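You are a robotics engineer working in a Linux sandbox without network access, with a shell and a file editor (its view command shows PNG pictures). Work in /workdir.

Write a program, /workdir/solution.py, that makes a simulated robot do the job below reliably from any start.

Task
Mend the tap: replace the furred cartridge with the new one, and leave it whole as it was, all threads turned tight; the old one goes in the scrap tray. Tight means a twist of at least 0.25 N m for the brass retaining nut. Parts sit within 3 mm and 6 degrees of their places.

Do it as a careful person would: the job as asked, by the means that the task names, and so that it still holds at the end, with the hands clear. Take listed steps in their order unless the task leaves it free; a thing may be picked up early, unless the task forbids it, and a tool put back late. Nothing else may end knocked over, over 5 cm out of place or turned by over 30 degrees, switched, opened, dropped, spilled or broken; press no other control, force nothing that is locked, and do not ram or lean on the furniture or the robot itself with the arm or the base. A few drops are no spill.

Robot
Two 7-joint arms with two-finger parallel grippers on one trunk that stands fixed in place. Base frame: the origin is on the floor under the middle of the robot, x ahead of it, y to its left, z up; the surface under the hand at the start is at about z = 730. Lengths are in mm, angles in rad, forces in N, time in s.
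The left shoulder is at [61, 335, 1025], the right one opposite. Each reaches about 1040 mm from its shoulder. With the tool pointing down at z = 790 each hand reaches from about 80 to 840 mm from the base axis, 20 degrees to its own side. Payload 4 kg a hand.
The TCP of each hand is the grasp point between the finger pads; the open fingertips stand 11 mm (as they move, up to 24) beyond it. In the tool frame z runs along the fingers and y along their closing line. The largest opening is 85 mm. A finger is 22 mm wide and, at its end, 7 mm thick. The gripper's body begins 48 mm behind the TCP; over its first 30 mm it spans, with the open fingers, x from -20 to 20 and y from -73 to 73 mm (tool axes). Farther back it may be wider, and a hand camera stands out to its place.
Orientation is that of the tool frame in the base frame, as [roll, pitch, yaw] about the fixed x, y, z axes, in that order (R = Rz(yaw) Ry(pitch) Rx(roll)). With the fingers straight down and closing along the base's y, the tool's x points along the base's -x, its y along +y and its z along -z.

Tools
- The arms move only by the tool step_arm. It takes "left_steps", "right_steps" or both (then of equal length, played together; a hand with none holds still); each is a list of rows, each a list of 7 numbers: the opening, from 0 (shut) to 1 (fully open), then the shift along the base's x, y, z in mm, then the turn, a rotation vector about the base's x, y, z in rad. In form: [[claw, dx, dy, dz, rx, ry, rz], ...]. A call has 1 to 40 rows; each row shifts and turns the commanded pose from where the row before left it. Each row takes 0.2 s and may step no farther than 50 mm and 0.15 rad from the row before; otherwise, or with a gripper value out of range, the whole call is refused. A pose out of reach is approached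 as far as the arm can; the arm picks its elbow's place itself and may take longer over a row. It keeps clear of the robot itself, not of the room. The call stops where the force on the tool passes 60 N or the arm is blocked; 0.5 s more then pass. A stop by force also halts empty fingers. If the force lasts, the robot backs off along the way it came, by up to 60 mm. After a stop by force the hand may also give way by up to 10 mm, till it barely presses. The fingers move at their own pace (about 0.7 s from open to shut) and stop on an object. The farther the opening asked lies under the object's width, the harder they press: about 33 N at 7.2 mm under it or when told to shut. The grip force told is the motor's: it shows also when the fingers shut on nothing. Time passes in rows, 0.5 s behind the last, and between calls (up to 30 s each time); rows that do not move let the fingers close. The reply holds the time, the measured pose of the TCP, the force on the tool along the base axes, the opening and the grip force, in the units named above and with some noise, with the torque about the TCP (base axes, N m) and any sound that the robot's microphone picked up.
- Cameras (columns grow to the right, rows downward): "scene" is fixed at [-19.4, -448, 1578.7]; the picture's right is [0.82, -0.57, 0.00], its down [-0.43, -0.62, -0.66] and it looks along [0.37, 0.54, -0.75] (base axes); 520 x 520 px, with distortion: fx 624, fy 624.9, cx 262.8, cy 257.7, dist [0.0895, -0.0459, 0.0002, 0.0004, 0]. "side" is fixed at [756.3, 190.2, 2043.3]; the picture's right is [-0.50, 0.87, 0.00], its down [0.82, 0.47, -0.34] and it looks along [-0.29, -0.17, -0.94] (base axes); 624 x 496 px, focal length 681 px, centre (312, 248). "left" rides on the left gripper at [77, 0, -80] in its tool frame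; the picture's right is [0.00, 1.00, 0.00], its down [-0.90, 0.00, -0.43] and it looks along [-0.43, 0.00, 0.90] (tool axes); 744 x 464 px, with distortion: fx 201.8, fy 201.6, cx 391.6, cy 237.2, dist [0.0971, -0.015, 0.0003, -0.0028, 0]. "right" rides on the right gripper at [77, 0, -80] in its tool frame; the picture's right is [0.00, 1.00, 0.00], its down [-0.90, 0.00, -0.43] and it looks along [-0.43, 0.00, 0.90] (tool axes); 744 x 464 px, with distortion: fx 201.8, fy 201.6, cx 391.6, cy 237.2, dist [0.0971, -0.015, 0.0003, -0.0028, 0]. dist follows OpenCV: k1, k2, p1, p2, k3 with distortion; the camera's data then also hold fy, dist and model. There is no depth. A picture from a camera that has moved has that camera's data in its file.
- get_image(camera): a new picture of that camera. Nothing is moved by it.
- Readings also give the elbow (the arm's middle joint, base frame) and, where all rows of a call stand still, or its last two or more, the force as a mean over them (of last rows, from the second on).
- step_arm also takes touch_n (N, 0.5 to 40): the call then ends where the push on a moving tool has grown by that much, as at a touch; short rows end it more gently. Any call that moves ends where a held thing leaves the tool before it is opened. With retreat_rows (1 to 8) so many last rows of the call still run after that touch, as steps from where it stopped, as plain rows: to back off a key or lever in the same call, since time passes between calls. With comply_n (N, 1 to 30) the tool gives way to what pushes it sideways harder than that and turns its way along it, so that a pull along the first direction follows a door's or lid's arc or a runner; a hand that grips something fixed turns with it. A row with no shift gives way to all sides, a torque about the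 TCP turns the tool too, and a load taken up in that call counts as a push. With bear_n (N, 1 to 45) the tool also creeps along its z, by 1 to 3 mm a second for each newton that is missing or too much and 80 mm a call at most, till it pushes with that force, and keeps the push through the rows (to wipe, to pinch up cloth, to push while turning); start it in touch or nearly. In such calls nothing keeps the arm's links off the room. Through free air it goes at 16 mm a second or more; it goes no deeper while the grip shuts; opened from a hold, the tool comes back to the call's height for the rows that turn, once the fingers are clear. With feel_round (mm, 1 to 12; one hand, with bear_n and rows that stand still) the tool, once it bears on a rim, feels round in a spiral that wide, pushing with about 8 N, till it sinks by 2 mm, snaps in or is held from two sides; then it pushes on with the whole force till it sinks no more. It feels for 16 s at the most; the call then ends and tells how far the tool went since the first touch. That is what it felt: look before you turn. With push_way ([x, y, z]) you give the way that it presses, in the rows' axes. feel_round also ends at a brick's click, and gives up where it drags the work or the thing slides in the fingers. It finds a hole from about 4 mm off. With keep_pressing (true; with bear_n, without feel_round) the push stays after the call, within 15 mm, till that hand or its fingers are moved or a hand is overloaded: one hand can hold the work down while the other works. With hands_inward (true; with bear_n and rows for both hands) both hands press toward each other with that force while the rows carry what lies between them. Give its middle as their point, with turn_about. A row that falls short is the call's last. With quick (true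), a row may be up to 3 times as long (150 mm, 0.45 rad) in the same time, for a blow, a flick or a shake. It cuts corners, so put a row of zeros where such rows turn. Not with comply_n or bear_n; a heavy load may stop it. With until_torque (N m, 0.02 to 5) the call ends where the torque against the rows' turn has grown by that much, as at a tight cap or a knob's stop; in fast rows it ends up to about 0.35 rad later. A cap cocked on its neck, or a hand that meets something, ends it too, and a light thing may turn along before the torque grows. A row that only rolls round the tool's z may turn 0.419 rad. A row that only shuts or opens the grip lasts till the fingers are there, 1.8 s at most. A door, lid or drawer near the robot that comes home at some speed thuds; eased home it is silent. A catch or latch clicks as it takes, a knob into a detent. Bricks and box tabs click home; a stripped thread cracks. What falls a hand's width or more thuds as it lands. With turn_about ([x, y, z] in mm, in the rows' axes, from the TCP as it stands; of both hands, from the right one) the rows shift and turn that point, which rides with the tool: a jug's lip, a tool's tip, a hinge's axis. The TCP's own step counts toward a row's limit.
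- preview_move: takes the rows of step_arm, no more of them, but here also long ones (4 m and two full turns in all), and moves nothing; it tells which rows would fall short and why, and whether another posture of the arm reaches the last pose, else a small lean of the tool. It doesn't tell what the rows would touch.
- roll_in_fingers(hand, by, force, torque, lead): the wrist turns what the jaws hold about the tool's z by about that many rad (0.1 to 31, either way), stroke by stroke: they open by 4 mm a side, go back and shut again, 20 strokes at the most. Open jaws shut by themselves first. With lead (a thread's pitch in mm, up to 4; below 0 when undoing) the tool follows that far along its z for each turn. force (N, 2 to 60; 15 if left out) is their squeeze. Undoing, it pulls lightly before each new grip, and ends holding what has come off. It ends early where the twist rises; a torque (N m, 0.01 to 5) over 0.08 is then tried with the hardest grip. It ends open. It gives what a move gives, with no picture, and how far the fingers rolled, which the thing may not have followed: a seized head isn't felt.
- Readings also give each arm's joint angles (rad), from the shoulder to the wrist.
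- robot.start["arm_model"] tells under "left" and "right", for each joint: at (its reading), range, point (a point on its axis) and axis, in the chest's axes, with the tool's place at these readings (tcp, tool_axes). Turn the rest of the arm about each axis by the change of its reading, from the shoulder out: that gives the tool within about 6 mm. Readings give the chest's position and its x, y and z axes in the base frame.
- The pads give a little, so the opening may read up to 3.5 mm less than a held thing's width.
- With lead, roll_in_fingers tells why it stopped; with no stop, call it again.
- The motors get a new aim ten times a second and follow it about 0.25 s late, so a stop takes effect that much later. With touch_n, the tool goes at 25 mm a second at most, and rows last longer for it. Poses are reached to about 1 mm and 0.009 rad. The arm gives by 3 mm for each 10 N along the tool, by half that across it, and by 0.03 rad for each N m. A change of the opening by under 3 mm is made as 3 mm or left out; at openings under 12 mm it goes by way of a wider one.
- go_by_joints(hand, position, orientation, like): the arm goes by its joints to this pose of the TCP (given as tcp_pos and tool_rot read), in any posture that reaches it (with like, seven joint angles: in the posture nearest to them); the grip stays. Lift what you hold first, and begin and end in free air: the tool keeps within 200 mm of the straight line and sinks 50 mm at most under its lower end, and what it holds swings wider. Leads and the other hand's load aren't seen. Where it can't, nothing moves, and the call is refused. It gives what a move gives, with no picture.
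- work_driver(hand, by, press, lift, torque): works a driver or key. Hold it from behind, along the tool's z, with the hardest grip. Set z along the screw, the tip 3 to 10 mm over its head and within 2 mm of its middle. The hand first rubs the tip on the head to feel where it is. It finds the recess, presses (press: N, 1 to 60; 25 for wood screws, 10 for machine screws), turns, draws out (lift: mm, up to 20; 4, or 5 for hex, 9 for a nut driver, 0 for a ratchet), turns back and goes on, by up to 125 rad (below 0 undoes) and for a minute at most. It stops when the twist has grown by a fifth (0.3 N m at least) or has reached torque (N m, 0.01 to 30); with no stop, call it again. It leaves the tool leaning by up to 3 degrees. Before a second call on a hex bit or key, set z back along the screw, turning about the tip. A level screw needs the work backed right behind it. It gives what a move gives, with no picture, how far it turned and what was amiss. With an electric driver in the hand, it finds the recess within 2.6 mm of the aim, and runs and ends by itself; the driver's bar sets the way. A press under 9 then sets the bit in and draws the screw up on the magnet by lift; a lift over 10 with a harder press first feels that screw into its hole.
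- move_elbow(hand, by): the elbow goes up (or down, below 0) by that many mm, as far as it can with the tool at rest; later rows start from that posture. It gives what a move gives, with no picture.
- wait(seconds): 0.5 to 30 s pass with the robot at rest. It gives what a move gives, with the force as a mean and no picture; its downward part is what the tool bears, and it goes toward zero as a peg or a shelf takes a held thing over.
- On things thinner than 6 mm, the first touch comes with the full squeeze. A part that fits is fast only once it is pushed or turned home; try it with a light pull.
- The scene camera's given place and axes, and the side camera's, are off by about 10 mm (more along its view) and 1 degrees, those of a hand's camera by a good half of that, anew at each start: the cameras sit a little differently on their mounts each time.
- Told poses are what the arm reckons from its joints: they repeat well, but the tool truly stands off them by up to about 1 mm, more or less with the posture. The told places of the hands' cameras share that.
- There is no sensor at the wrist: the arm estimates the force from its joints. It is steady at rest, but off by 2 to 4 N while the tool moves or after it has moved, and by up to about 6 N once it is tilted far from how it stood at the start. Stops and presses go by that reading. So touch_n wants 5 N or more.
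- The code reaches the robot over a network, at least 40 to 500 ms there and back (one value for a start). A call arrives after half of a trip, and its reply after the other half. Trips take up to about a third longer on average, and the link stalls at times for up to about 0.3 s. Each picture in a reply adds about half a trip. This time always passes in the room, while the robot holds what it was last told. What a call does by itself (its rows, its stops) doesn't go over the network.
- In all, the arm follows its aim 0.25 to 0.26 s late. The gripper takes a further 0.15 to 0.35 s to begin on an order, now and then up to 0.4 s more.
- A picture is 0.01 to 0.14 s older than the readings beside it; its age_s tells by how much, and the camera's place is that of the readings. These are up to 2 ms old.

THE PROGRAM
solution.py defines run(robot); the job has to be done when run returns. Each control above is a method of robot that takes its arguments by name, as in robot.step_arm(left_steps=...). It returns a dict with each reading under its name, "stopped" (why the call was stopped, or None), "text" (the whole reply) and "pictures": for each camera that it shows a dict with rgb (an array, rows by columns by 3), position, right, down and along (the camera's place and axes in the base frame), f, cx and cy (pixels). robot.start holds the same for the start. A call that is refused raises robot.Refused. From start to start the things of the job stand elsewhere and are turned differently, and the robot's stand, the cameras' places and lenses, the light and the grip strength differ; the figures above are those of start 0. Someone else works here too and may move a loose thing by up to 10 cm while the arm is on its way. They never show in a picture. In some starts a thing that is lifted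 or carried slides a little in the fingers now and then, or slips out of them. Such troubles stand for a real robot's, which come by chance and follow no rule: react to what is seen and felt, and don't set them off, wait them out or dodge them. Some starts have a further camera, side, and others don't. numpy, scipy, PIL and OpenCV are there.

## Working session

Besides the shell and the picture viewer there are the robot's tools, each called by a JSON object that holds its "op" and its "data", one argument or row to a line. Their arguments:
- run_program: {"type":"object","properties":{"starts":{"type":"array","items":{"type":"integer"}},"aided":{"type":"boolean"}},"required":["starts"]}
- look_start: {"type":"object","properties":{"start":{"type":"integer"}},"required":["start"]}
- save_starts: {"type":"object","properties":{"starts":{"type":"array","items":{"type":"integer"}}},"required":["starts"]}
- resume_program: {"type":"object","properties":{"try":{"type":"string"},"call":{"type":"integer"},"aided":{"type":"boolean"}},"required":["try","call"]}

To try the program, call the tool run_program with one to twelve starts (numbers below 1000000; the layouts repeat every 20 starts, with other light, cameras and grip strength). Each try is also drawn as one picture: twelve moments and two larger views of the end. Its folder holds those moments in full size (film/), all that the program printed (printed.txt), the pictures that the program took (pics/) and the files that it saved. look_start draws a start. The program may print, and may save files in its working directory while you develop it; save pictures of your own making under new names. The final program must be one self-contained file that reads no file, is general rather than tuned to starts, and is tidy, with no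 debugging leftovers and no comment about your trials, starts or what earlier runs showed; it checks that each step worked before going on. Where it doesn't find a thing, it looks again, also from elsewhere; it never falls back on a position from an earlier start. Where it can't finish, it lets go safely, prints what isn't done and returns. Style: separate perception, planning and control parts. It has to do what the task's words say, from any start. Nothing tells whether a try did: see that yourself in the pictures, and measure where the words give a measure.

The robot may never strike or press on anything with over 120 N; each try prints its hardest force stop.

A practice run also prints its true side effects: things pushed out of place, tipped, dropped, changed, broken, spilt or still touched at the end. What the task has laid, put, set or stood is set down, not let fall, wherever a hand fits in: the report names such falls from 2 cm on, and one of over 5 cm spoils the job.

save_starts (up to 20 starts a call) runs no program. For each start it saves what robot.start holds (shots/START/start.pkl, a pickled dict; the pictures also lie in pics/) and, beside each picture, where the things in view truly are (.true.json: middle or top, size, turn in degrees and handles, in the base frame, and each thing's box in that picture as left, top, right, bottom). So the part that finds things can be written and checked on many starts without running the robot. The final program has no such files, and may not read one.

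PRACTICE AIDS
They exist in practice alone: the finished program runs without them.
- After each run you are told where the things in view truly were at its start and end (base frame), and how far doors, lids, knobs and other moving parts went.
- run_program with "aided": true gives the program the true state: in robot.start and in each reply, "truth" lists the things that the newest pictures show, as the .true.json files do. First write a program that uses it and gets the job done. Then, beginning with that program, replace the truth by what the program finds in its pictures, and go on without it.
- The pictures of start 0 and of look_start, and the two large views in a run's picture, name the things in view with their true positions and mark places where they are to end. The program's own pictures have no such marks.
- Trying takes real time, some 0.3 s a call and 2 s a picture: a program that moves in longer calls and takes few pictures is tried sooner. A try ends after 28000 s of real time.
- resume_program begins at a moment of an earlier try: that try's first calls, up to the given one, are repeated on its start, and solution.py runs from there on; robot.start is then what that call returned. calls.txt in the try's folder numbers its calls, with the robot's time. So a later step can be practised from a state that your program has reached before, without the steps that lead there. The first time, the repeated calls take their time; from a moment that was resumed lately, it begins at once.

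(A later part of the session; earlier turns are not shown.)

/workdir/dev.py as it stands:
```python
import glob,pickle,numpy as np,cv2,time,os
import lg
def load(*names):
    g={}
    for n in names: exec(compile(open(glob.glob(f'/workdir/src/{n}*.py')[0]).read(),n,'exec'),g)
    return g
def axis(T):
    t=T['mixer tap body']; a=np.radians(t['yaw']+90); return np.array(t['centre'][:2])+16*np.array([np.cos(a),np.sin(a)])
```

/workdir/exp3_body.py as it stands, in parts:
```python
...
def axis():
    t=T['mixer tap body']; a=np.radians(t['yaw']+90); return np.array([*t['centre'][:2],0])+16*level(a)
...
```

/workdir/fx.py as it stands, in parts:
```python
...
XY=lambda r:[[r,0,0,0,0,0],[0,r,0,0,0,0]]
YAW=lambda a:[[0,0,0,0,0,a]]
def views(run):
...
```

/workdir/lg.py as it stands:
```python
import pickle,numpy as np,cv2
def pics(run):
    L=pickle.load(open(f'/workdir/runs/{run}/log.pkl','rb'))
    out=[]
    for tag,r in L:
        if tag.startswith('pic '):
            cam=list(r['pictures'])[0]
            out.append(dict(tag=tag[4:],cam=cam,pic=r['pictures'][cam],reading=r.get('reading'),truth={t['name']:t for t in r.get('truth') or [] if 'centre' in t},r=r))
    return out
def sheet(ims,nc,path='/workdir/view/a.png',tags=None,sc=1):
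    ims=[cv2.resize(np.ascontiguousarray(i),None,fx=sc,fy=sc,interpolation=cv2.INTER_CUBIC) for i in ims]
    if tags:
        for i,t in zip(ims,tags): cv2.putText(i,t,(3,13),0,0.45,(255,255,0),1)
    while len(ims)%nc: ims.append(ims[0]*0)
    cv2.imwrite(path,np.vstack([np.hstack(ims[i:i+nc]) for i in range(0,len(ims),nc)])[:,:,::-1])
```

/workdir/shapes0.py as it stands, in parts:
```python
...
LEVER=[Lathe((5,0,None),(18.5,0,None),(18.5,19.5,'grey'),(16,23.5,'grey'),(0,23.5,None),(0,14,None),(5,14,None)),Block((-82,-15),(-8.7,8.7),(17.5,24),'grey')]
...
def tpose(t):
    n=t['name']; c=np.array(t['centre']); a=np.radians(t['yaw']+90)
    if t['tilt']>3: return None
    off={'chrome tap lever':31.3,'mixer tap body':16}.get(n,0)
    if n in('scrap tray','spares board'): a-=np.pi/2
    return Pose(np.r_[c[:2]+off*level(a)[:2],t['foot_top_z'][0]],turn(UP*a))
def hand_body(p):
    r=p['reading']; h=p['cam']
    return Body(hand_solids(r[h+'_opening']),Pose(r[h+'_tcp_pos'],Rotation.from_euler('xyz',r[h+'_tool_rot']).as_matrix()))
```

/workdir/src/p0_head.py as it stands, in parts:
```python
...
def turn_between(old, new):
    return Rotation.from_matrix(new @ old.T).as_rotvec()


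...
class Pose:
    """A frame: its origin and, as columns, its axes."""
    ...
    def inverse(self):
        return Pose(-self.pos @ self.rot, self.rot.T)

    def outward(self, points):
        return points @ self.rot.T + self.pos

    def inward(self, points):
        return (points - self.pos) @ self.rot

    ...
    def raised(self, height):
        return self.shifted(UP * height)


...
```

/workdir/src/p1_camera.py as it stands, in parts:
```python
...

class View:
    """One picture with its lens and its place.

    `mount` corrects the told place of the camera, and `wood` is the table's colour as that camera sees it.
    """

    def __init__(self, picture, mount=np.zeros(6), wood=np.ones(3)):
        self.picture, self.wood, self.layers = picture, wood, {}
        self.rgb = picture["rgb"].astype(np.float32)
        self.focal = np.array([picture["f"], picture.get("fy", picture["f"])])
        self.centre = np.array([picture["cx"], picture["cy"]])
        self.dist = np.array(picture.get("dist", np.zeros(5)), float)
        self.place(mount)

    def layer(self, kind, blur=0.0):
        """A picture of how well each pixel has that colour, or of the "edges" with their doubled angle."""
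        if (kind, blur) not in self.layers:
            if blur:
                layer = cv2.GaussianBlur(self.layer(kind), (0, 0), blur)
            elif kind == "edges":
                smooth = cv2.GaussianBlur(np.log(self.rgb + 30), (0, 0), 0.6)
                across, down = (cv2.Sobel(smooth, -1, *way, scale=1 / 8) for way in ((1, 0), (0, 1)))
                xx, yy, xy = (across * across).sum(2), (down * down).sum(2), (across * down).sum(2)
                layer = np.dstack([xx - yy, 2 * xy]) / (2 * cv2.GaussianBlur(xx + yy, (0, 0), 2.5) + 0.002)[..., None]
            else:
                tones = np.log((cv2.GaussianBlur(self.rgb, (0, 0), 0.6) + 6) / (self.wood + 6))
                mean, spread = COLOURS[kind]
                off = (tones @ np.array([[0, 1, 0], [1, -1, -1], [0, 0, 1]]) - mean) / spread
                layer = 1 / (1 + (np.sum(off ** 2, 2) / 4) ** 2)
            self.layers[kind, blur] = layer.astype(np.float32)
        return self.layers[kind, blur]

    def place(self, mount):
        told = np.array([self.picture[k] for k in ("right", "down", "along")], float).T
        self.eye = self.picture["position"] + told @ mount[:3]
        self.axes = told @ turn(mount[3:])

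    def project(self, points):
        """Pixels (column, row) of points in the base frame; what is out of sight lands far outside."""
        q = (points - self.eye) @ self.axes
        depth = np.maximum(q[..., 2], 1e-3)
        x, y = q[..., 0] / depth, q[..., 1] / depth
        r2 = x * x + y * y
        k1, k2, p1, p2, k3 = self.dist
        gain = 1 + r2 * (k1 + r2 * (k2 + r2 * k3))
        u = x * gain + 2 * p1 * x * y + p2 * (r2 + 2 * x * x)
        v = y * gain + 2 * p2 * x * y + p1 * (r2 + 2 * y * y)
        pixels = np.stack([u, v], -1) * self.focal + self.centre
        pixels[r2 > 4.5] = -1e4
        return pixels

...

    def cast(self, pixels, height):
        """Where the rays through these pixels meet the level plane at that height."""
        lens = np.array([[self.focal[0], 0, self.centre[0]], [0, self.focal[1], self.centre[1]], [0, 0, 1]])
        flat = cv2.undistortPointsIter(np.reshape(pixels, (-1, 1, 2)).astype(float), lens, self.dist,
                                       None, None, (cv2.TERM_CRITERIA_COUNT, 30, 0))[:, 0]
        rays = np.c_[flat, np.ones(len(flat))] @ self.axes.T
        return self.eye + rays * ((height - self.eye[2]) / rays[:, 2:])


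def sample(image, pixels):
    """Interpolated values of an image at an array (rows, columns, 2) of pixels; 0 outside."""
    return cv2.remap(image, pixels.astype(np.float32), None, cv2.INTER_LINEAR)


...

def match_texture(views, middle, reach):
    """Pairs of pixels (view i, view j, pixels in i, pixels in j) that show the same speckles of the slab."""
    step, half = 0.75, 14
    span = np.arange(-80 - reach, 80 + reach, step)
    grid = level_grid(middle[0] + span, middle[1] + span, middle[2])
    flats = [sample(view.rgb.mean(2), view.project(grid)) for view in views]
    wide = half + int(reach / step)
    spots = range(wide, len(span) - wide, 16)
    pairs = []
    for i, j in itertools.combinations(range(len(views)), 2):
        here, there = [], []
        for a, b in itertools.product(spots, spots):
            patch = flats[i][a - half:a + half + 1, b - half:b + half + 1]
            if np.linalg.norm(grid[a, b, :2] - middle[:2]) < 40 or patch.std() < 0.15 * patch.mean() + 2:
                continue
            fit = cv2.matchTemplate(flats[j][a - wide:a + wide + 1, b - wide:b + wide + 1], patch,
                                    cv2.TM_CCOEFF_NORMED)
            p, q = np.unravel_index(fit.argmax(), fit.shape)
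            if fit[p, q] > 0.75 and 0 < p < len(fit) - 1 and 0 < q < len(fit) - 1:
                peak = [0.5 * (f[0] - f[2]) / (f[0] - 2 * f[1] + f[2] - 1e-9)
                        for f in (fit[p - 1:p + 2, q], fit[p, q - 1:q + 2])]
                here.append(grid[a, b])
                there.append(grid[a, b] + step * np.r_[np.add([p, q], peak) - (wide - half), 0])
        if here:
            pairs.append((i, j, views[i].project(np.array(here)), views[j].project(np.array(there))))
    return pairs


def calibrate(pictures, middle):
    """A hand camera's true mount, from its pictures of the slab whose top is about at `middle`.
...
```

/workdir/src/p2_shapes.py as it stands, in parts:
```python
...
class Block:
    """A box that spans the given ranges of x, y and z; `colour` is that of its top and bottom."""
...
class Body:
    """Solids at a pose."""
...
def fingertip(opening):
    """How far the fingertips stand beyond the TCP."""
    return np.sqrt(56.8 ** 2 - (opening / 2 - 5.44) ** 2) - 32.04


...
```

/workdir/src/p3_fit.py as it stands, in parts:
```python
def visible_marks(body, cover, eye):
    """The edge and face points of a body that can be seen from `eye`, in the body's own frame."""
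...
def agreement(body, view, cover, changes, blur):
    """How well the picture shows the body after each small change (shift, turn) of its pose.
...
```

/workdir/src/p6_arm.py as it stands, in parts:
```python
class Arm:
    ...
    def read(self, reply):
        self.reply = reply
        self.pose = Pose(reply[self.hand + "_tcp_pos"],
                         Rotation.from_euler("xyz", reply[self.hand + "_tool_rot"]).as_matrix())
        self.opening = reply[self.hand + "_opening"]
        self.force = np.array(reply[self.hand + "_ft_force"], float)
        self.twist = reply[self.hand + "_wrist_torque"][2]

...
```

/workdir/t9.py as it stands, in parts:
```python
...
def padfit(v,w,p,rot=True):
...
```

View /workdir/view/a.png

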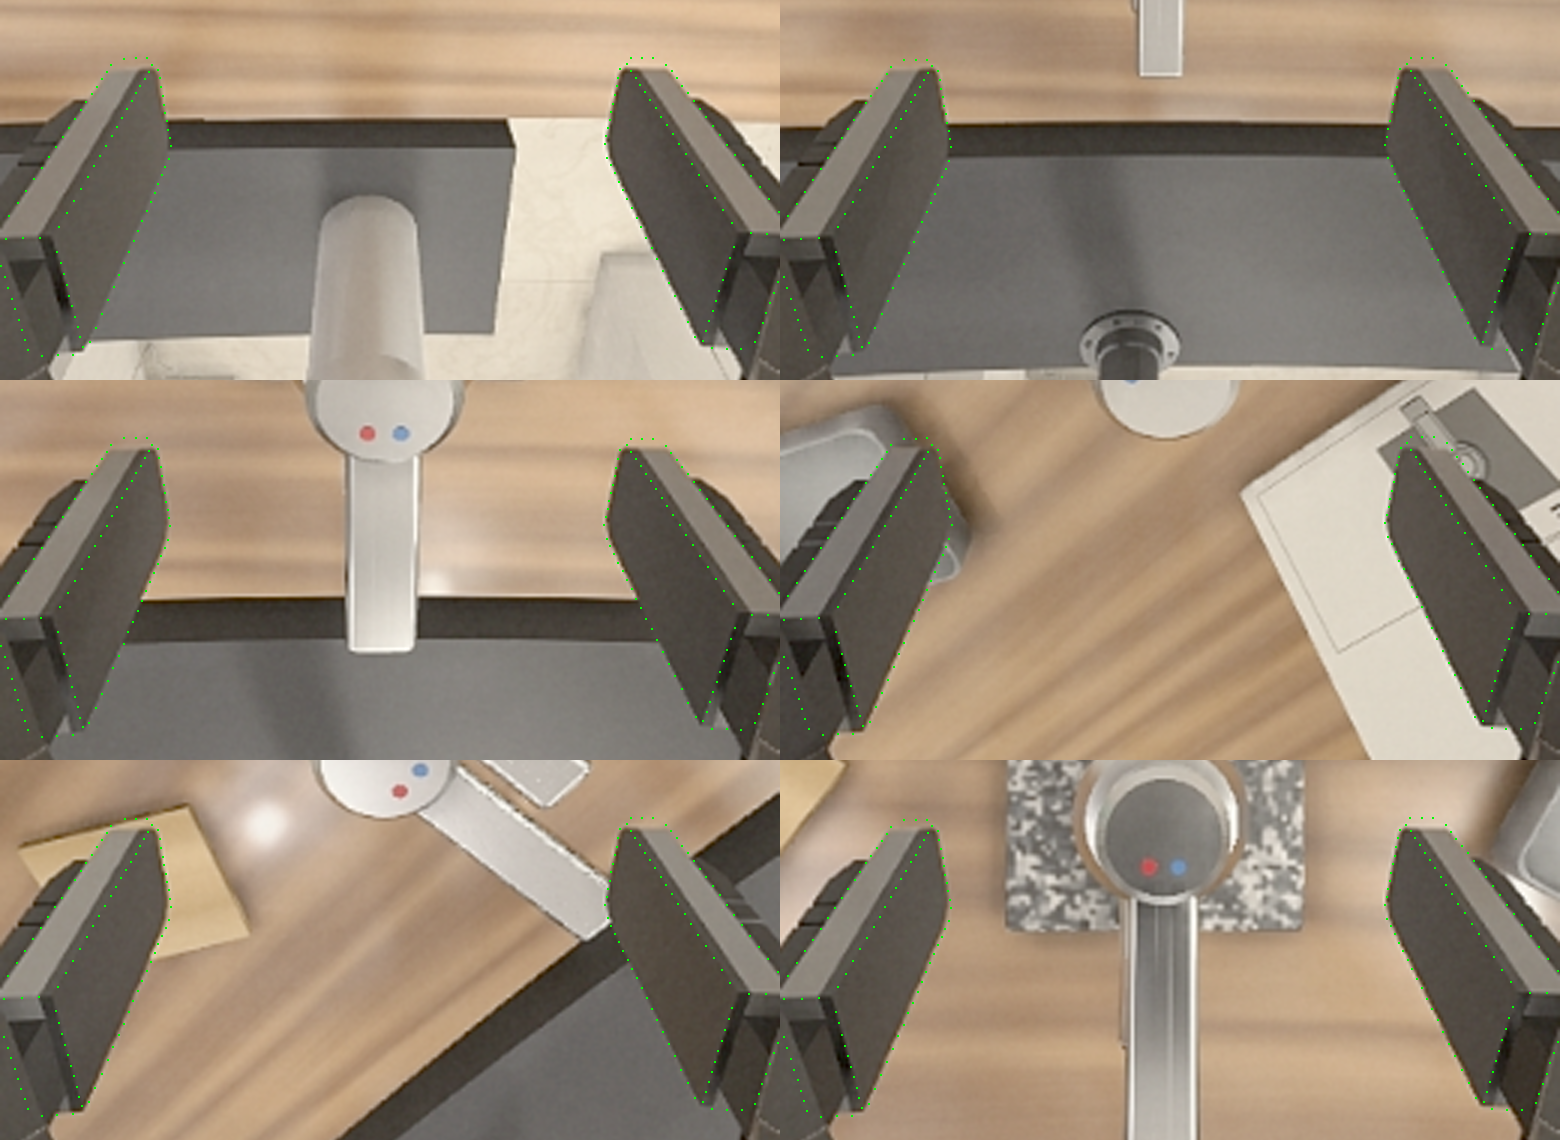

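```bash
cd /workdir; cat > t10.py <<'E'
from fx import *
for s in range(0,20,3):
    S=pickle.load(open(f'shots/{s}/start.pkl','rb'))
    for h in('left','right'):
        p=S['pictures'][h]; H=Pose(S[h+'_tcp_pos'],Rotation.from_euler('xyz',S[h+'_tool_rot']).as_matrix())
        C=H.inverse()@Pose(p['position'],np.array([p[k] for k in('right','down','along')]).T)
        print(s,h,np.round(C.pos,2),np.round(C.rot[:,0],4),np.round(C.rot[:,2],4),p['rgb'].shape,round(p['f'],1),round(p['cx'],1),round(p['cy'],1))
print(p['position'],p['along'])
P=views('019_start20')
for p in P[:24]:
    H=p['view'].cover[0].pose; q=p['pic']; C=H.inverse()@Pose(q['position'],np.array([q[k] for k in('right','down','along')]).T)
    print(p['tag'],np.round(C.pos,2),np.round(C.rot[:,0],4),np.round(C.rot[:,2],4),q.get('age_s'))
E
python3 t10.py
```

```text
0 left [ 76.16  -0.76 -79.35] [-7.e-04  1.e+00  1.e-03] [-0.4307 -0.0012  0.9025] (464, 744, 3) 201.8 391.6 237.2
0 right [ 76.4    0.18 -80.  ] [2.e-04 1.e+00 6.e-04] [-4.312e-01 -4.000e-04  9.023e-01] (464, 744, 3) 201.8 391.6 237.2
3 left [ 76.1    0.69 -78.8 ] [-6.0e-04  1.0e+00 -2.2e-03] [-0.4297  0.0017  0.903 ] (464, 744, 3) 201.8 391.6 237.2
3 right [ 77.04   0.32 -79.95] [ 1.e-04  1.e+00 -8.e-04] [-4.301e-01  7.000e-04  9.029e-01] (464, 744, 3) 201.8 391.6 237.2
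6 left [ 77.2   -1.02 -79.1 ] [-1.2e-03  1.0e+00  6.0e-04] [-0.4309 -0.001   0.9025] (464, 744, 3) 201.8 391.6 237.2
6 right [ 76.4   -0.29 -79.8 ] [-4.e-04  1.e+00  4.e-04] [-4.308e-01 -6.000e-04  9.025e-01] (464, 744, 3) 201.8 391.6 237.2
9 left [ 76.2    0.22 -79.5 ] [ 7.e-04  1.e+00 -2.e-04] [-4.299e-01  5.000e-04  9.029e-01] (464, 744, 3) 201.8 391.6 237.2
9 right [ 77.    0.4 -79.9] [-1.5e-03  1.0e+00 -7.0e-04] [-4.303e-01 -1.000e-04  9.027e-01] (464, 744, 3) 201.8 391.6 237.2
12 left [ 76.6    0.41 -79.6 ] [ 0.0027  1.     -0.0016] [-0.4323  0.0026  0.9017] (464, 744, 3) 201.8 391.6 237.2
12 right [ 77.3    0.28 -79.7 ] [ 3.1e-03  1.0e+00 -2.0e-04] [-0.4321  0.0015  0.9019] (464, 744, 3) 201.8 391.6 237.2
15 left [ 76.26   0.27 -79.25] [-1.4e-03  1.0e+00  6.0e-04] [-0.4319 -0.0011  0.9019] (464, 744, 3) 201.8 391.6 237.2
15 right [ 76.44   0.18 -79.95] [-7.e-04  1.e+00  5.e-04] [-4.307e-01 -6.000e-04  9.025e-01] (464, 744, 3) 201.8 391.6 237.2
18 left [ 76.46   0.47 -79.45] [6.0e-04 1.0e+00 1.2e-03] [-4.305e-01 -8.000e-04  9.025e-01] (464, 744, 3) 201.8 391.6 237.2
18 right [ 77.02   0.57 -79.78] [-7.e-04  1.e+00  9.e-04] [-0.4304 -0.0011  0.9026] (464, 744, 3) 201.8 391.6 237.2
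[ 329.3 -215.3 1165.8] [ 4.313e-01  1.000e-04 -9.022e-01]
ready [ 76.5    0.43 -79.5 ] [2.0e-04 1.0e+00 1.8e-03] [-0.4309 -0.0015  0.9024] 0.026
ready [ 75.94  -0.67 -79.15] [-1.e-04  1.e+00  7.e-04] [-4.305e-01 -8.000e-04  9.027e-01] 0.026
cal [ 76.04  -0.75 -79.05] [-1.e-04  1.e+00 -4.e-04] [-4.297e-01  3.000e-04  9.030e-01] 0.02
cal [ 75.7   -0.55 -79.3 ] [-5.e-04  1.e+00 -3.e-04] [-0.4314  0.      0.9021] 0.033
cal [ 76.93  -1.18 -78.85] [-1.e-03  1.e+00  7.e-04] [-0.4292 -0.001   0.9033] 0.043
cal [ 77.04   0.79 -79.19] [ 2.3000e-03  1.0001e+00 -7.0000e-04] [-0.4306  0.0017  0.9025] 0.034
cal [ 75.65  -0.13 -79.55] [-0.0013  1.      0.002 ] [-0.4314 -0.0023  0.9022] 0.04
cal [ 76.15  -0.78 -79.29] [-5.0e-04  1.0e+00  1.2e-03] [-0.4308 -0.0013  0.9025] 0.023
lying new cartridge [ 76.24  -0.42 -79.27] [-6.e-04  1.e+00  0.e+00] [-4.295e-01 -2.000e-04  9.030e-01] 0.022
lying2 new cartridge [ 7.555e+01 -7.000e-02 -7.930e+01] [0.0015 1.     0.001 ] [-4.302e-01 -3.000e-04  9.027e-01] 0.045
lying gripped new cartridge [ 7.578e+01 -5.000e-02 -7.912e+01] [-0.0000e+00  1.0001e+00  3.0000e-04] [-4.303e-01 -3.000e-04  9.028e-01] 0.04
staged new cartridge [ 76.31   0.76 -79.32] [ 2.e-04  1.e+00 -7.e-04] [-4.311e-01  6.000e-04  9.024e-01] 0.036
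tilted new cartridge [ 75.68   1.06 -79.83] [9.e-04 1.e+00 8.e-04] [-4.325e-01 -4.000e-04  9.016e-01] 0.038
tilted grip new cartridge [ 75.9    0.69 -79.94] [ 4.e-04  1.e+00 -2.e-04] [-4.309e-01  3.000e-04  9.024e-01] 0.034
rolled new cartridge [ 77.83  -0.53 -80.01] [ 0.e+00  1.e+00 -5.e-04] [-4.288e-01  5.000e-04  9.035e-01] 0.037
cal [ 7.68e+01  8.00e-02 -8.02e+01] [0.0015 1.     0.0028] [-0.431  -0.0019  0.9024] 0.035
cal [ 76.     0.83 -79.5 ] [5.0e-04 1.0e+00 1.5e-03] [-0.4317 -0.0011  0.902 ] 0.027
cal [ 77.23  -0.67 -80.15] [ 8.e-04  1.e+00 -4.e-04] [-4.302e-01  6.000e-04  9.027e-01] 0.023
cal [ 76.63   1.16 -79.38] [-8.0e-04  1.0e+00 -1.1e-03] [-4.319e-01  5.000e-04  9.020e-01] 0.04
cal [ 76.38   0.67 -80.19] [-8.0e-04  1.0e+00  1.6e-03] [-0.4307 -0.0018  0.9025] 0.026
cal [ 7.646e+01 -1.000e-02 -7.968e+01] [3.0e-04 1.0e+00 1.6e-03] [-0.4332 -0.0014  0.9014] 0.033
ontap chrome tap lever [ 76.52   0.28 -79.86] [4.e-04 1.e+00 1.e-03] [-4.292e-01 -6.000e-04  9.032e-01] 0.044
ontap gripped chrome tap lever [ 76.36   0.4  -79.53] [1.0e-04 1.0e+00 1.7e-03] [-0.4306 -0.0014  0.9025] 0.026
lifted off chrome tap lever [ 76.56   0.3  -79.83] [1.0e-04 1.0e+00 1.3e-03] [-0.431  -0.0011  0.9024] 0.024
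```

```bash
cd /workdir; cat > t11.py <<'E'
from fx import *
from t9 import padfit
NOM=Pose([76.6,0,-79.8],np.array([[0,1,0],[-0.9025,0,-0.4307],[-0.4307,0,0.9025]]).T)
for s in (20,29,35,23,36,21):
    P=views(f'019_start{s}')
    for cam in('right','left'):
        C=[p for p in P if p['cam']==cam and p['tag']=='cal']; ax=np.r_[axis(C[0]['T']),750]
        m0,n0=calibrate([p['pic'] for p in C],ax)
        for p in C:
            c=p['view'].cover[0].pose@NOM; p['pic'].update(position=c.pos,right=c.rot[:,0],down=c.rot[:,1],along=c.rot[:,2])
        m,n=calibrate([p['pic'] for p in C],ax); o=[]; o2=[]
        for p in C:
            v=p['view']; v.place(m); t=tpose(p['T']['mixer tap body']); L=Body(LEVER,t.raised(138)); q2,e,c=fit(L,[v],[],XY(3)+YAW(.02)); o2.append(np.round((q2.pos-t.pos)[:2],1))
            v.hand=v.cover[0].pose; d,r,e,B=padfit(v,85.2,[11,0,7,18.75],False); d,r,e,B=padfit(v,85.2,[11,0,7,18.75]); o.append(np.r_[d,r*1000])
        print(s,cam,n0,n,'pads',np.round(np.mean(o,0),1),np.round(np.std(o,0),2),'\n     ',*o2)
E
python3 t11.py
```

```text
20 right 805 679 pads [-1.3  2.3  1.   8.   3.8 -0.6] [0.04 0.01 0.05 0.64 2.68 0.92] 
      [ 0.4 -1.4] [ 0.1 -1.5] [2.  1.4] [-0.9 -0.4] [ 0.1 -1.2] [ 0.5 -1.7]
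20 left 784 552 pads [-1.6  0.6 -0.9  1.4 15.1  6. ] [0.1  0.02 0.1  2.24 6.72 0.91] 
      [-0.8  0.4] [-0.9  0.2] [-0.5 -0.9] [1.6 1.2] [-0.8  0.5] [-1.4  0.8]
29 right 797 807 pads [-0.5 -0.   0.3  1.9 -1.1  2.7] [1.300e-01 1.000e-02 8.000e-02 1.310e+00 1.041e+01 7.200e-01] 
      [0.  0.4] [ 0.1 -0.2] [0.2 0.1] [0.1 0. ] [0.3 0.2] [0.  0.1]
29 left 795 683 pads [-0.5 -0.6  0.1 -4.9 -5.1  1.2] [0.04 0.   0.05 0.9  2.92 0.91] 
      [-0.6 -0.1] [-1.   0.2] [-0.8 -0.1] [ 0.7 -1.2] [-0.4  0. ] [-0.5  0.4]
35 right 506 788 pads [-0.6 -0.4  0.  -4.3  1.4 -2.4] [0.06 0.22 0.1  5.92 5.11 9.09] 
      [-0.1  0.8] [0.  0.8] [0.3 0.6] [-0.1  0.8] [0.1 0.7] [-0.2  0.6]
35 left 784 834 pads [-0.3 -0.6 -0.3 -2.4 -4.4  0.1] [0.05 0.02 0.05 0.97 1.4  0.98] 
      [0.2 1.1] [0.  1.1] [-0.2  1.2] [1.4 0. ] [-0.1  1.1] [0.4 1.9]
23 right 461 824 pads [ 0.1 -0.   0.6 -0.9 -2.7 -3.2] [0.09 0.01 0.09 2.5  5.96 1.65] 
      [0.2 0.6] [0.4 1.2] [0.4 1.2] [0.1 0.8] [0.6 0.1] [0.1 0.8]
23 left 597 809 pads [-0.2  0.3  1.4 -1.1  8.1 -0.7] [0.1  0.21 0.13 5.99 7.1  8.28] 
      [ 0.6 -0.4] [ 0.8 -0.2] [0.6 0.2] [-0.1 -0.8] [ 0.8 -0.8] [0.6 0.1]
36 right 844 616 pads [  1.2   1.8  -2.4   7.5 -11.   -3.9] [ 0.85  0.05  0.06  0.74 16.75  1.58] 
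      [ 0.2 -1.3] [-0.7 -1.5] [2.1 0.5] [-1.8 -1.2] [-0.8 -1.4] [-0.2 -2. ]
36 left 759 476 pads [-1.1 -3.   0.4 -7.1 39.8 11.3] [ 0.29  0.04  0.08  1.27 11.3   2.11] 
      [-0.2  1.6] [-0.8  1.9] [-2.5  0.8] [ 3.4 -1.5] [-0.1  3.1] [-0.2  2.5]
21 right 795 488 pads [ 0.9  1.1  1.   7.5 -7.9 -0.9] [0.05 0.03 0.03 1.52 1.02 0.95] 
      [0.9 0. ] [0.6 0. ] [0.1 2.4] [-0.4 -0.4] [0.9 0.1] [0.9 0.3]
21 left 732 748 pads [ 1.7  0.6  0.4  6.6 -6.3  3.5] [ 0.58  0.03  0.08  1.99 26.09  2.97] 
      [ 0.4 -0.5] [ 0.1 -0.2] [0.1 0.8] [ 0.7 -0.2] [ 0.5 -1.8] [0.4 0.3]
```

```bash
cd /workdir; python3 - <<'E'
s=open('/workdir/src/p1_camera.py').read()
a=s.index('class View'); b=s.index('    def layer(self')
s=s[:a]+'''class View:
    """One picture with its lens, the camera's pose, and the table's colour as that camera sees it."""

    def __init__(self, picture, camera, wood=np.ones(3), cover=()):
        self.camera, self.eye, self.wood, self.cover = camera, camera.pos, wood, list(cover)
        self.rgb, self.layers = picture["rgb"].astype(np.float32), {}
        self.focal = np.array([picture["f"], picture.get("fy", picture["f"])])
        self.centre = np.array([picture["cx"], picture["cy"]])
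        self.dist = np.array(picture.get("dist", np.zeros(5)), float)

'''+s[b:]
a=s.index('    def place(self'); b=s.index('    def project(self')
s=s[:a]+s[b:]
s=s.replace('q = (points - self.eye) @ self.axes','q = self.camera.inward(points)')
a=s.index('    def cast(self'); b=s.index('def sample(')
s=s[:a].rstrip()+'\n\n\n'+s[b:]
s=s[:s.index('def match_texture')].rstrip()+'\n'
open('/workdir/src/p1_camera.py','w').write(s)
E
cat > t12.py <<'E'
from dev import *
globals().update(load('p0','p1','p2','p3')); exec(open('/workdir/shapes0.py').read())
NOM=Pose([76.6,0,-79.8],np.array([[0,1,0],[-0.9025,0,-0.4307],[-0.4307,0,0.9025]]).T)
def pads(w,p):
    e=18
    return [Block((-x,x),(s*w/2,s*(w/2+p[1])),(e-p[2],e-d)) for s in(-1,1) for x,d in ((p[0],p[3]),(p[0]-3.5,0))]
def calib(V,w,p,start=None):
    mid=Pose([0,0,fingertip(w)-18]); B=Body(pads(w,p),start or mid); A=NOM.rot.T
    if start is None: B.pose=fit(B,V,[],np.c_[A*16,A*0],.5)[0]
    B.pose,e,c=fit(B,V,[],np.r_[np.c_[A*1.2,A*0],np.c_[A*0,A*.03]],.04)
    return mid@B.pose.inverse()@NOM,e,B.pose
if __name__=='__main__':
    G=[]
    for s in (20,29,35,23,36,21,25,30):
        P=lg.pics(f'019_start{s}'); cam=('left','right')[len(G)%2]
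        C=[p for p in P if p['cam']==cam and p['tag'] in('cal','ready')]
        G.append([[View(p['pic'],NOM) for p in (C[0],C[2],C[5])],C[0]['reading'][cam+'_opening'],None])
    p=np.array([11,7,37.5,3.5])
    ch=np.array([[x,0,z,0,0,0] for x in np.linspace(-.6,.6,7) for z in np.linspace(-.6,.6,7)])
    def score(p): return np.mean([(lambda S:(S[0]/S[1]).max())(sum(agreement(Body(pads(w,p),pose),v,[],ch,.7) for v in V)) for V,w,pose in G])
    for st in(.4,.2):
        t=time.time()
        for g in G: g[2]=calib(g[0],g[1],p,g[2])[2]
        print('time',(time.time()-t)/len(G)); best=score(p)
        for i in range(len(p)):
            for d in(st,-st):
                moved=False
                while True:
                    q=p.copy(); q[i]+=d; sc=score(q)
                    if sc>best+1e-4: best,p,moved=sc,q,True
                    else: break
                if moved: break
        print(p,best,flush=True)
E
python3 t12.py
```

```text
time 5.374257057905197
[11.   6.2 37.5  0.3] 0.491939312707572
time 5.138547956943512
[11.2  6.  37.5  0.1] 0.5161099322766616
```

```bash
cd /workdir; cat > t13.py <<'E'
from t12 import *
ims=[]
for s,cam,k in((29,'right',5),(36,'left',3)):
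    P=lg.pics(f'019_start{s}'); C=[p for p in P if p['cam']==cam and p['tag'] in('cal','ready')]
    V=[View(p['pic'],NOM) for p in C[:6:2]]; w=C[0]['reading'][cam+'_opening']; p=[11,6.3,37.5,3.5]
    m,e,pose=calib(V,w,p); print(w,e)
    v=View(C[k]['pic'],NOM); B=Body(pads(w,p),pose); ed=visible_marks(B,[],v.eye)[0]; px=v.project(pose.outward(ed))
    for side in(0,1):
        q=px[(px[:,0]>px[:,0].mean())==side]; c=np.round(q.min(0)).astype(int)-[8,6]; sc=6
        im=cv2.resize((255*(v.rgb[c[1]:c[1]+115,c[0]:c[0]+75]/255)**.6).astype(np.uint8),None,fx=sc,fy=sc,interpolation=cv2.INTER_CUBIC)
        for u in (q-c+.5)*sc: u=np.round(u-1).astype(int); im[u[1]:u[1]+2,u[0]:u[0]+2]=(0,255,0)
        ims.append(im)
lg.sheet(ims,4)
E
python3 t13.py
```

```text
85.2 0.44764135664120963
85.3 0.44599454878280964
```

View /workdir/view/a.png

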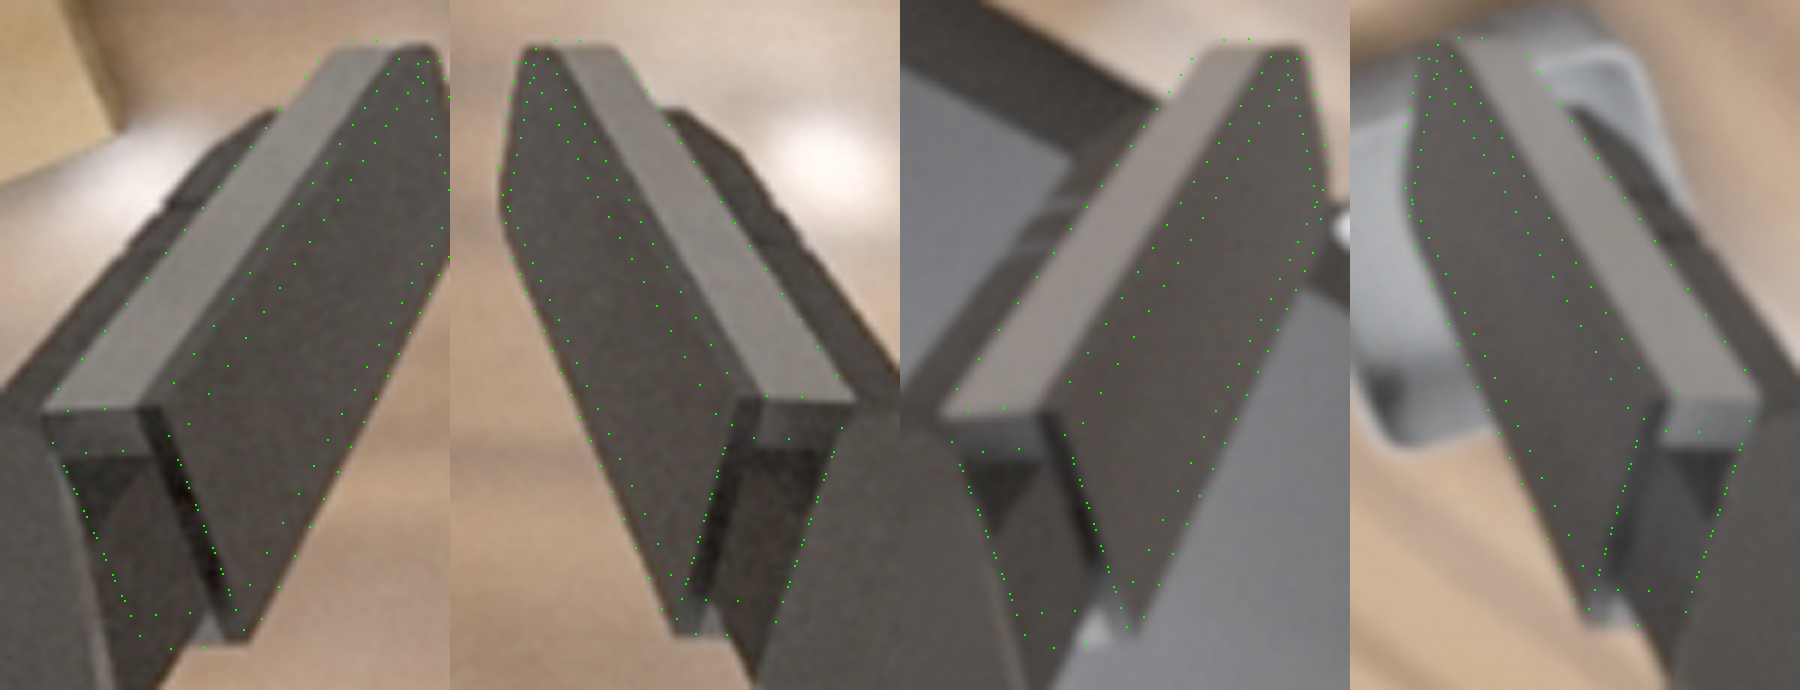

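```bash
cd /workdir; cat > t12.py <<'E'
from dev import *
globals().update(load('p0','p1','p2','p3')); exec(open('/workdir/shapes0.py').read())
NOM=Pose([76.6,0,-79.8],np.array([[0,1,0],[-0.9025,0,-0.4307],[-0.4307,0,0.9025]]).T)
class Wires:
    def __init__(self,*lines): self.lines=np.array(lines,float)
    def distance(self,points): return np.full(points.shape[:-1],np.inf)
    def marks(self,eye):
        edges=[np.linspace(a,b,int(np.linalg.norm(b-a)/1.5)+2)[1:-1] for a,b in self.lines]
        ways=[np.tile((b-a)/np.linalg.norm(b-a),(len(e),1)) for (a,b),e in zip(self.lines,edges)]
        return edges,ways,[],[]
def pads(w,p):
    a,b,t,d,L,g=p; h=w/2+g; e=18; top=e-L
    Ls=np.array([[(11,h+a,top),(11,h+a,e-4)],[(11,h+b,top),(11,h+b,e-4)],[(-11,h,top),(-11,h,e-4)],[(-7,h,e-t),(7,h,e-t)],[(11,h+1.4,top),(11,h+6.4,top)],[(11,h,e-d),(11,h+6.4,e-d)],[(-11,h-.5,top),(-11,h+2.6,top)]])
    return [Wires(*Ls,*(Ls*[1,-1,1]))]
def calib(V,w,p,start=None):
    mid=Pose([0,0,fingertip(w)-18]); B=Body(pads(w,p),start or mid); A=NOM.rot.T
    if start is None: B.pose=fit(B,V,[],np.c_[A*16,A*0],.5)[0]
    B.pose,e,c=fit(B,V,[],np.r_[np.c_[A*1.2,A*0],np.c_[A*0,A*.03]],.03)
    return mid@B.pose.inverse()@NOM,e,B.pose
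if __name__=='__main__':
    G=[]
    for s in (20,29,35,23,36,21,25,30):
        P=lg.pics(f'019_start{s}'); cam=('left','right')[len(G)%2]
        C=[p for p in P if p['cam']==cam and p['tag'] in('cal','ready')]
        G.append([[View(p['pic'],NOM) for p in (C[0],C[4],C[5])],85,None])
    p=np.array([1.4,6.4,0,4,37.5,0])
    ch=np.array([[x,0,z,0,r,0] for x in np.linspace(-.6,.6,7) for z in np.linspace(-.6,.6,7) for r in(-.01,0,.01)])
    def score(p): return np.mean([(lambda S:(S[0]/S[1]).max())(sum(agreement(Body(pads(w,p),pose),v,[],ch,.7) for v in V)) for V,w,pose in G])
    for st in(.4,.2,.1):
        t=time.time()
        for g in G: g[2]=calib(g[0],g[1],p,g[2])[2]
        print('time',(time.time()-t)/len(G)); best=score(p)
        for i in range(4):
            for d in(st,-st):
                moved=False
                while True:
                    q=p.copy(); q[i]+=d; sc=score(q)
                    if sc>best+1e-4: best,p,moved=sc,q,True
                    else: break
                if moved: break
        print(p,best,flush=True)
E
python3 t12.py
```

```text
time 3.5418282747268677
[ 1.4  6.4  0.4  4.  37.5  0. ] 0.9967154310934918
time 3.2639911770820618
[ 1.4  6.4  0.4  3.8 37.5  0. ] 0.9981262052691668
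time 3.363684356212616
[ 1.3  6.5  0.3  3.8 37.5  0. ] 1.00162533932215
```

```bash
cd /workdir; cat > t14.py <<'E'
from t12 import *
XY=lambda r:[[r,0,0,0,0,0],[0,r,0,0,0,0]]
PP=[1.35,6.45,.3,3.8,37.5,0]; ALL=[]
for s in (20,29,35,23,36,21,25,30,33):
    P=lg.pics(f'019_start{s}')
    for cam in('left','right'):
        C=[p for p in P if p['cam']==cam and p['tag'] in('cal','ready')]
        m,e,_=calib([View(p['pic'],NOM) for p in (C[0],C[4],C[5])],85,PP); m1,e1,_=calib([View(p['pic'],NOM) for p in (C[0],)],85,PP)
        T={}
        for q in P[:9]: T.update(q['truth'])
        t=tpose(T['mixer tap body']); o=[]; V=[]
        for p in C:
            H=hand_body(p); v=View(p['pic'],H.pose@m,np.array([140,105,78.]),[H]); V.append(v)
            q,e2,c=fit(Body(LEVER,t.raised(138)),[v],[],XY(4)); o.append((q.pos-t.pos)[:2])
        q,e2,c=fit(Body(LEVER,t.raised(138)),V[2:5],[],np.c_[np.eye(3)*3,np.zeros((3,3))])
        q3,e2,c=fit(Body(TAP[:1],t),V[2:5],[Body(TAP[1:],t),Body(DOME,t.raised(92))],np.c_[np.eye(3)*3,np.zeros((3,3))])
        o=np.array(o); ALL.append(o)
        print(s,cam[0],'e%.2f %.2f'%(e,e1),'1v3',np.round(m1.pos-m.pos,1),np.round(turn_between(m.rot,m1.rot)*1000),*np.round(o[:5],1),'z %.1f %.1f'%(q.pos[2]-868,q3.pos[2]-730))
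print(np.round(np.mean(ALL,0),2),np.round(np.std(ALL,0),2))
E
python3 t14.py
```

```text
20 l e0.94 0.89 1v3 [-0.1 -0.3 -0. ] [-1.  1. -3.] [1.4 0.6] [0.2 0.6] [0.7 0.7] [0.2 0.7] [ 0.9 -0.3] z -0.6 -1.3
20 r e1.03 0.97 1v3 [-0.1  0.2 -0.1] [1. 2. 1.] [-0.2 -0.2] [ 0.3 -0.5] [0.2 0.6] [0.6 0.3] [0.4 0.3] z 0.2 -1.9
29 l e1.06 1.00 1v3 [0.1 0.1 0. ] [ 0. -1.  1.] [-7.8 -7.8] [-1.4  0. ] [-1.2 -0.2] [-0.8 -0.6] [ 0.9 -0.7] z 1.1 -1.6
29 r e1.01 0.94 1v3 [0.1 0.4 0.1] [ 2. -2.  2.] [ 0.2 -0.7] [-0.2  0.3] [0.2 0. ] [0.2 0.1] [0.1 0.1] z -0.1 -2.4
35 l e1.01 0.97 1v3 [ 0.1 -0.1  0.1] [-1. -1. -1.] [-0.9  0.3] [-0.2  0.4] [0.1 0.7] [0.3 0.8] [0.8 0.4] z 0.0 -1.2
35 r e0.98 0.91 1v3 [-0.2 -0.1 -0.2] [ 0.  3. -1.] [-1.8 -0.2] [-0.5  0.2] [0.  0.5] [0.3 0.5] [-0.1  0.7] z 0.1 -2.3
23 l e1.03 0.99 1v3 [-0.1  0.5 -0. ] [0. 1. 4.] [0.3 0. ] [-0.7 -0.6] [-0.5 -0.1] [-0.3 -0.6] [1.  0.2] z 1.0 -0.9
23 r e0.98 0.92 1v3 [ 0.1 -0.   0.1] [-0. -2. -0.] [-0.3  0.5] [-0.7  0.8] [-0.7  1.8] [0.8 0.4] [-0.5  1.4] z 1.2 -1.3
36 l e0.88 0.83 1v3 [ 0.1 -0.5  0.1] [-3. -2. -3.] [ 2.1 -1.6] [0.4 0. ] [ 0.2 -0.5] [-0.2 -0.3] [ 1.4 -0.9] z 0.2 -1.9
36 r e0.93 0.90 1v3 [-0.   0.4 -0.1] [2. 0. 2.] [-0.4 -0.7] [ 0.3 -0.9] [-0.5 -0.2] [ 0.9 -0.2] [-0.6 -0.8] z 0.1 -1.6
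21 l e0.88 0.85 1v3 [ 0.3 -0.4  0.2] [-2. -4. -3.] [0.2 3.2] [-0.1 -0.3] [-0.6  0. ] [-0.5  0.4] [1.2 0. ] z 0.2 -1.2
21 r e0.98 0.90 1v3 [-0.1  0.2 -0.1] [1. 1. 1.] [-1.1  0.5] [-0.1  0.5] [-0.8  0.6] [0.2 0.7] [-0.3  1.1] z 0.6 -1.8
25 l e1.03 0.96 1v3 [-0.1 -0.1  0. ] [-0.  1. -0.] [-0.5  2.3] [0.4 1.8] [-0.8  0.8] [-1.1  0.6] [-0.3  0.1] z -0.2 -1.7
25 r e1.00 0.97 1v3 [0.1 0.1 0.1] [ 1. -2.  1.] [ 1.4 -0.4] [0.8 0.9] [0.6 0.5] [1.8 0.5] [0.9 0.2] z 0.1 -1.8
30 l e1.06 0.97 1v3 [0.  0.1 0. ] [ 1. -0.  1.] [0.8 0.1] [-0.2 -0.3] [ 0.1 -0.2] [-0.2  0.1] [0.6 0.1] z 0.1 -2.6
30 r e1.03 0.98 1v3 [0.  0.3 0.1] [ 1. -0.  2.] [-0.5  0.3] [0.2 0.6] [-0.3  0.4] [0.7 0.4] [0.5 1.1] z 0.6 -1.8
33 l e1.07 1.00 1v3 [-0.1 -0.2 -0.1] [-1.  1. -2.] [ 1.8 -0.8] [ 1.1 -0.1] [ 0.4 -0.3] [0.7 0.8] [ 0.9 -0.2] z -0.2 -2.4
33 r e0.86 0.78 1v3 [-0.1  0.  -0.2] [-0.  3.  1.] [-0.3 -0.1] [-0.2 -0.4] [-0.2  0.4] [0.2 0.2] [-0.3  0.2] z 0.1 -2.1
[[-0.31 -0.25]
 [-0.03  0.16]
 [-0.17  0.31]
 [ 0.22  0.27]
 [ 0.43  0.17]
 [-0.1  -0.19]
 [-0.24  0.22]] [[2.07 2.11]
 [0.56 0.63]
 [0.51 0.54]
 [0.66 0.43]
 [0.62 0.62]
 [0.84 0.84]
 [0.66 0.46]]
```

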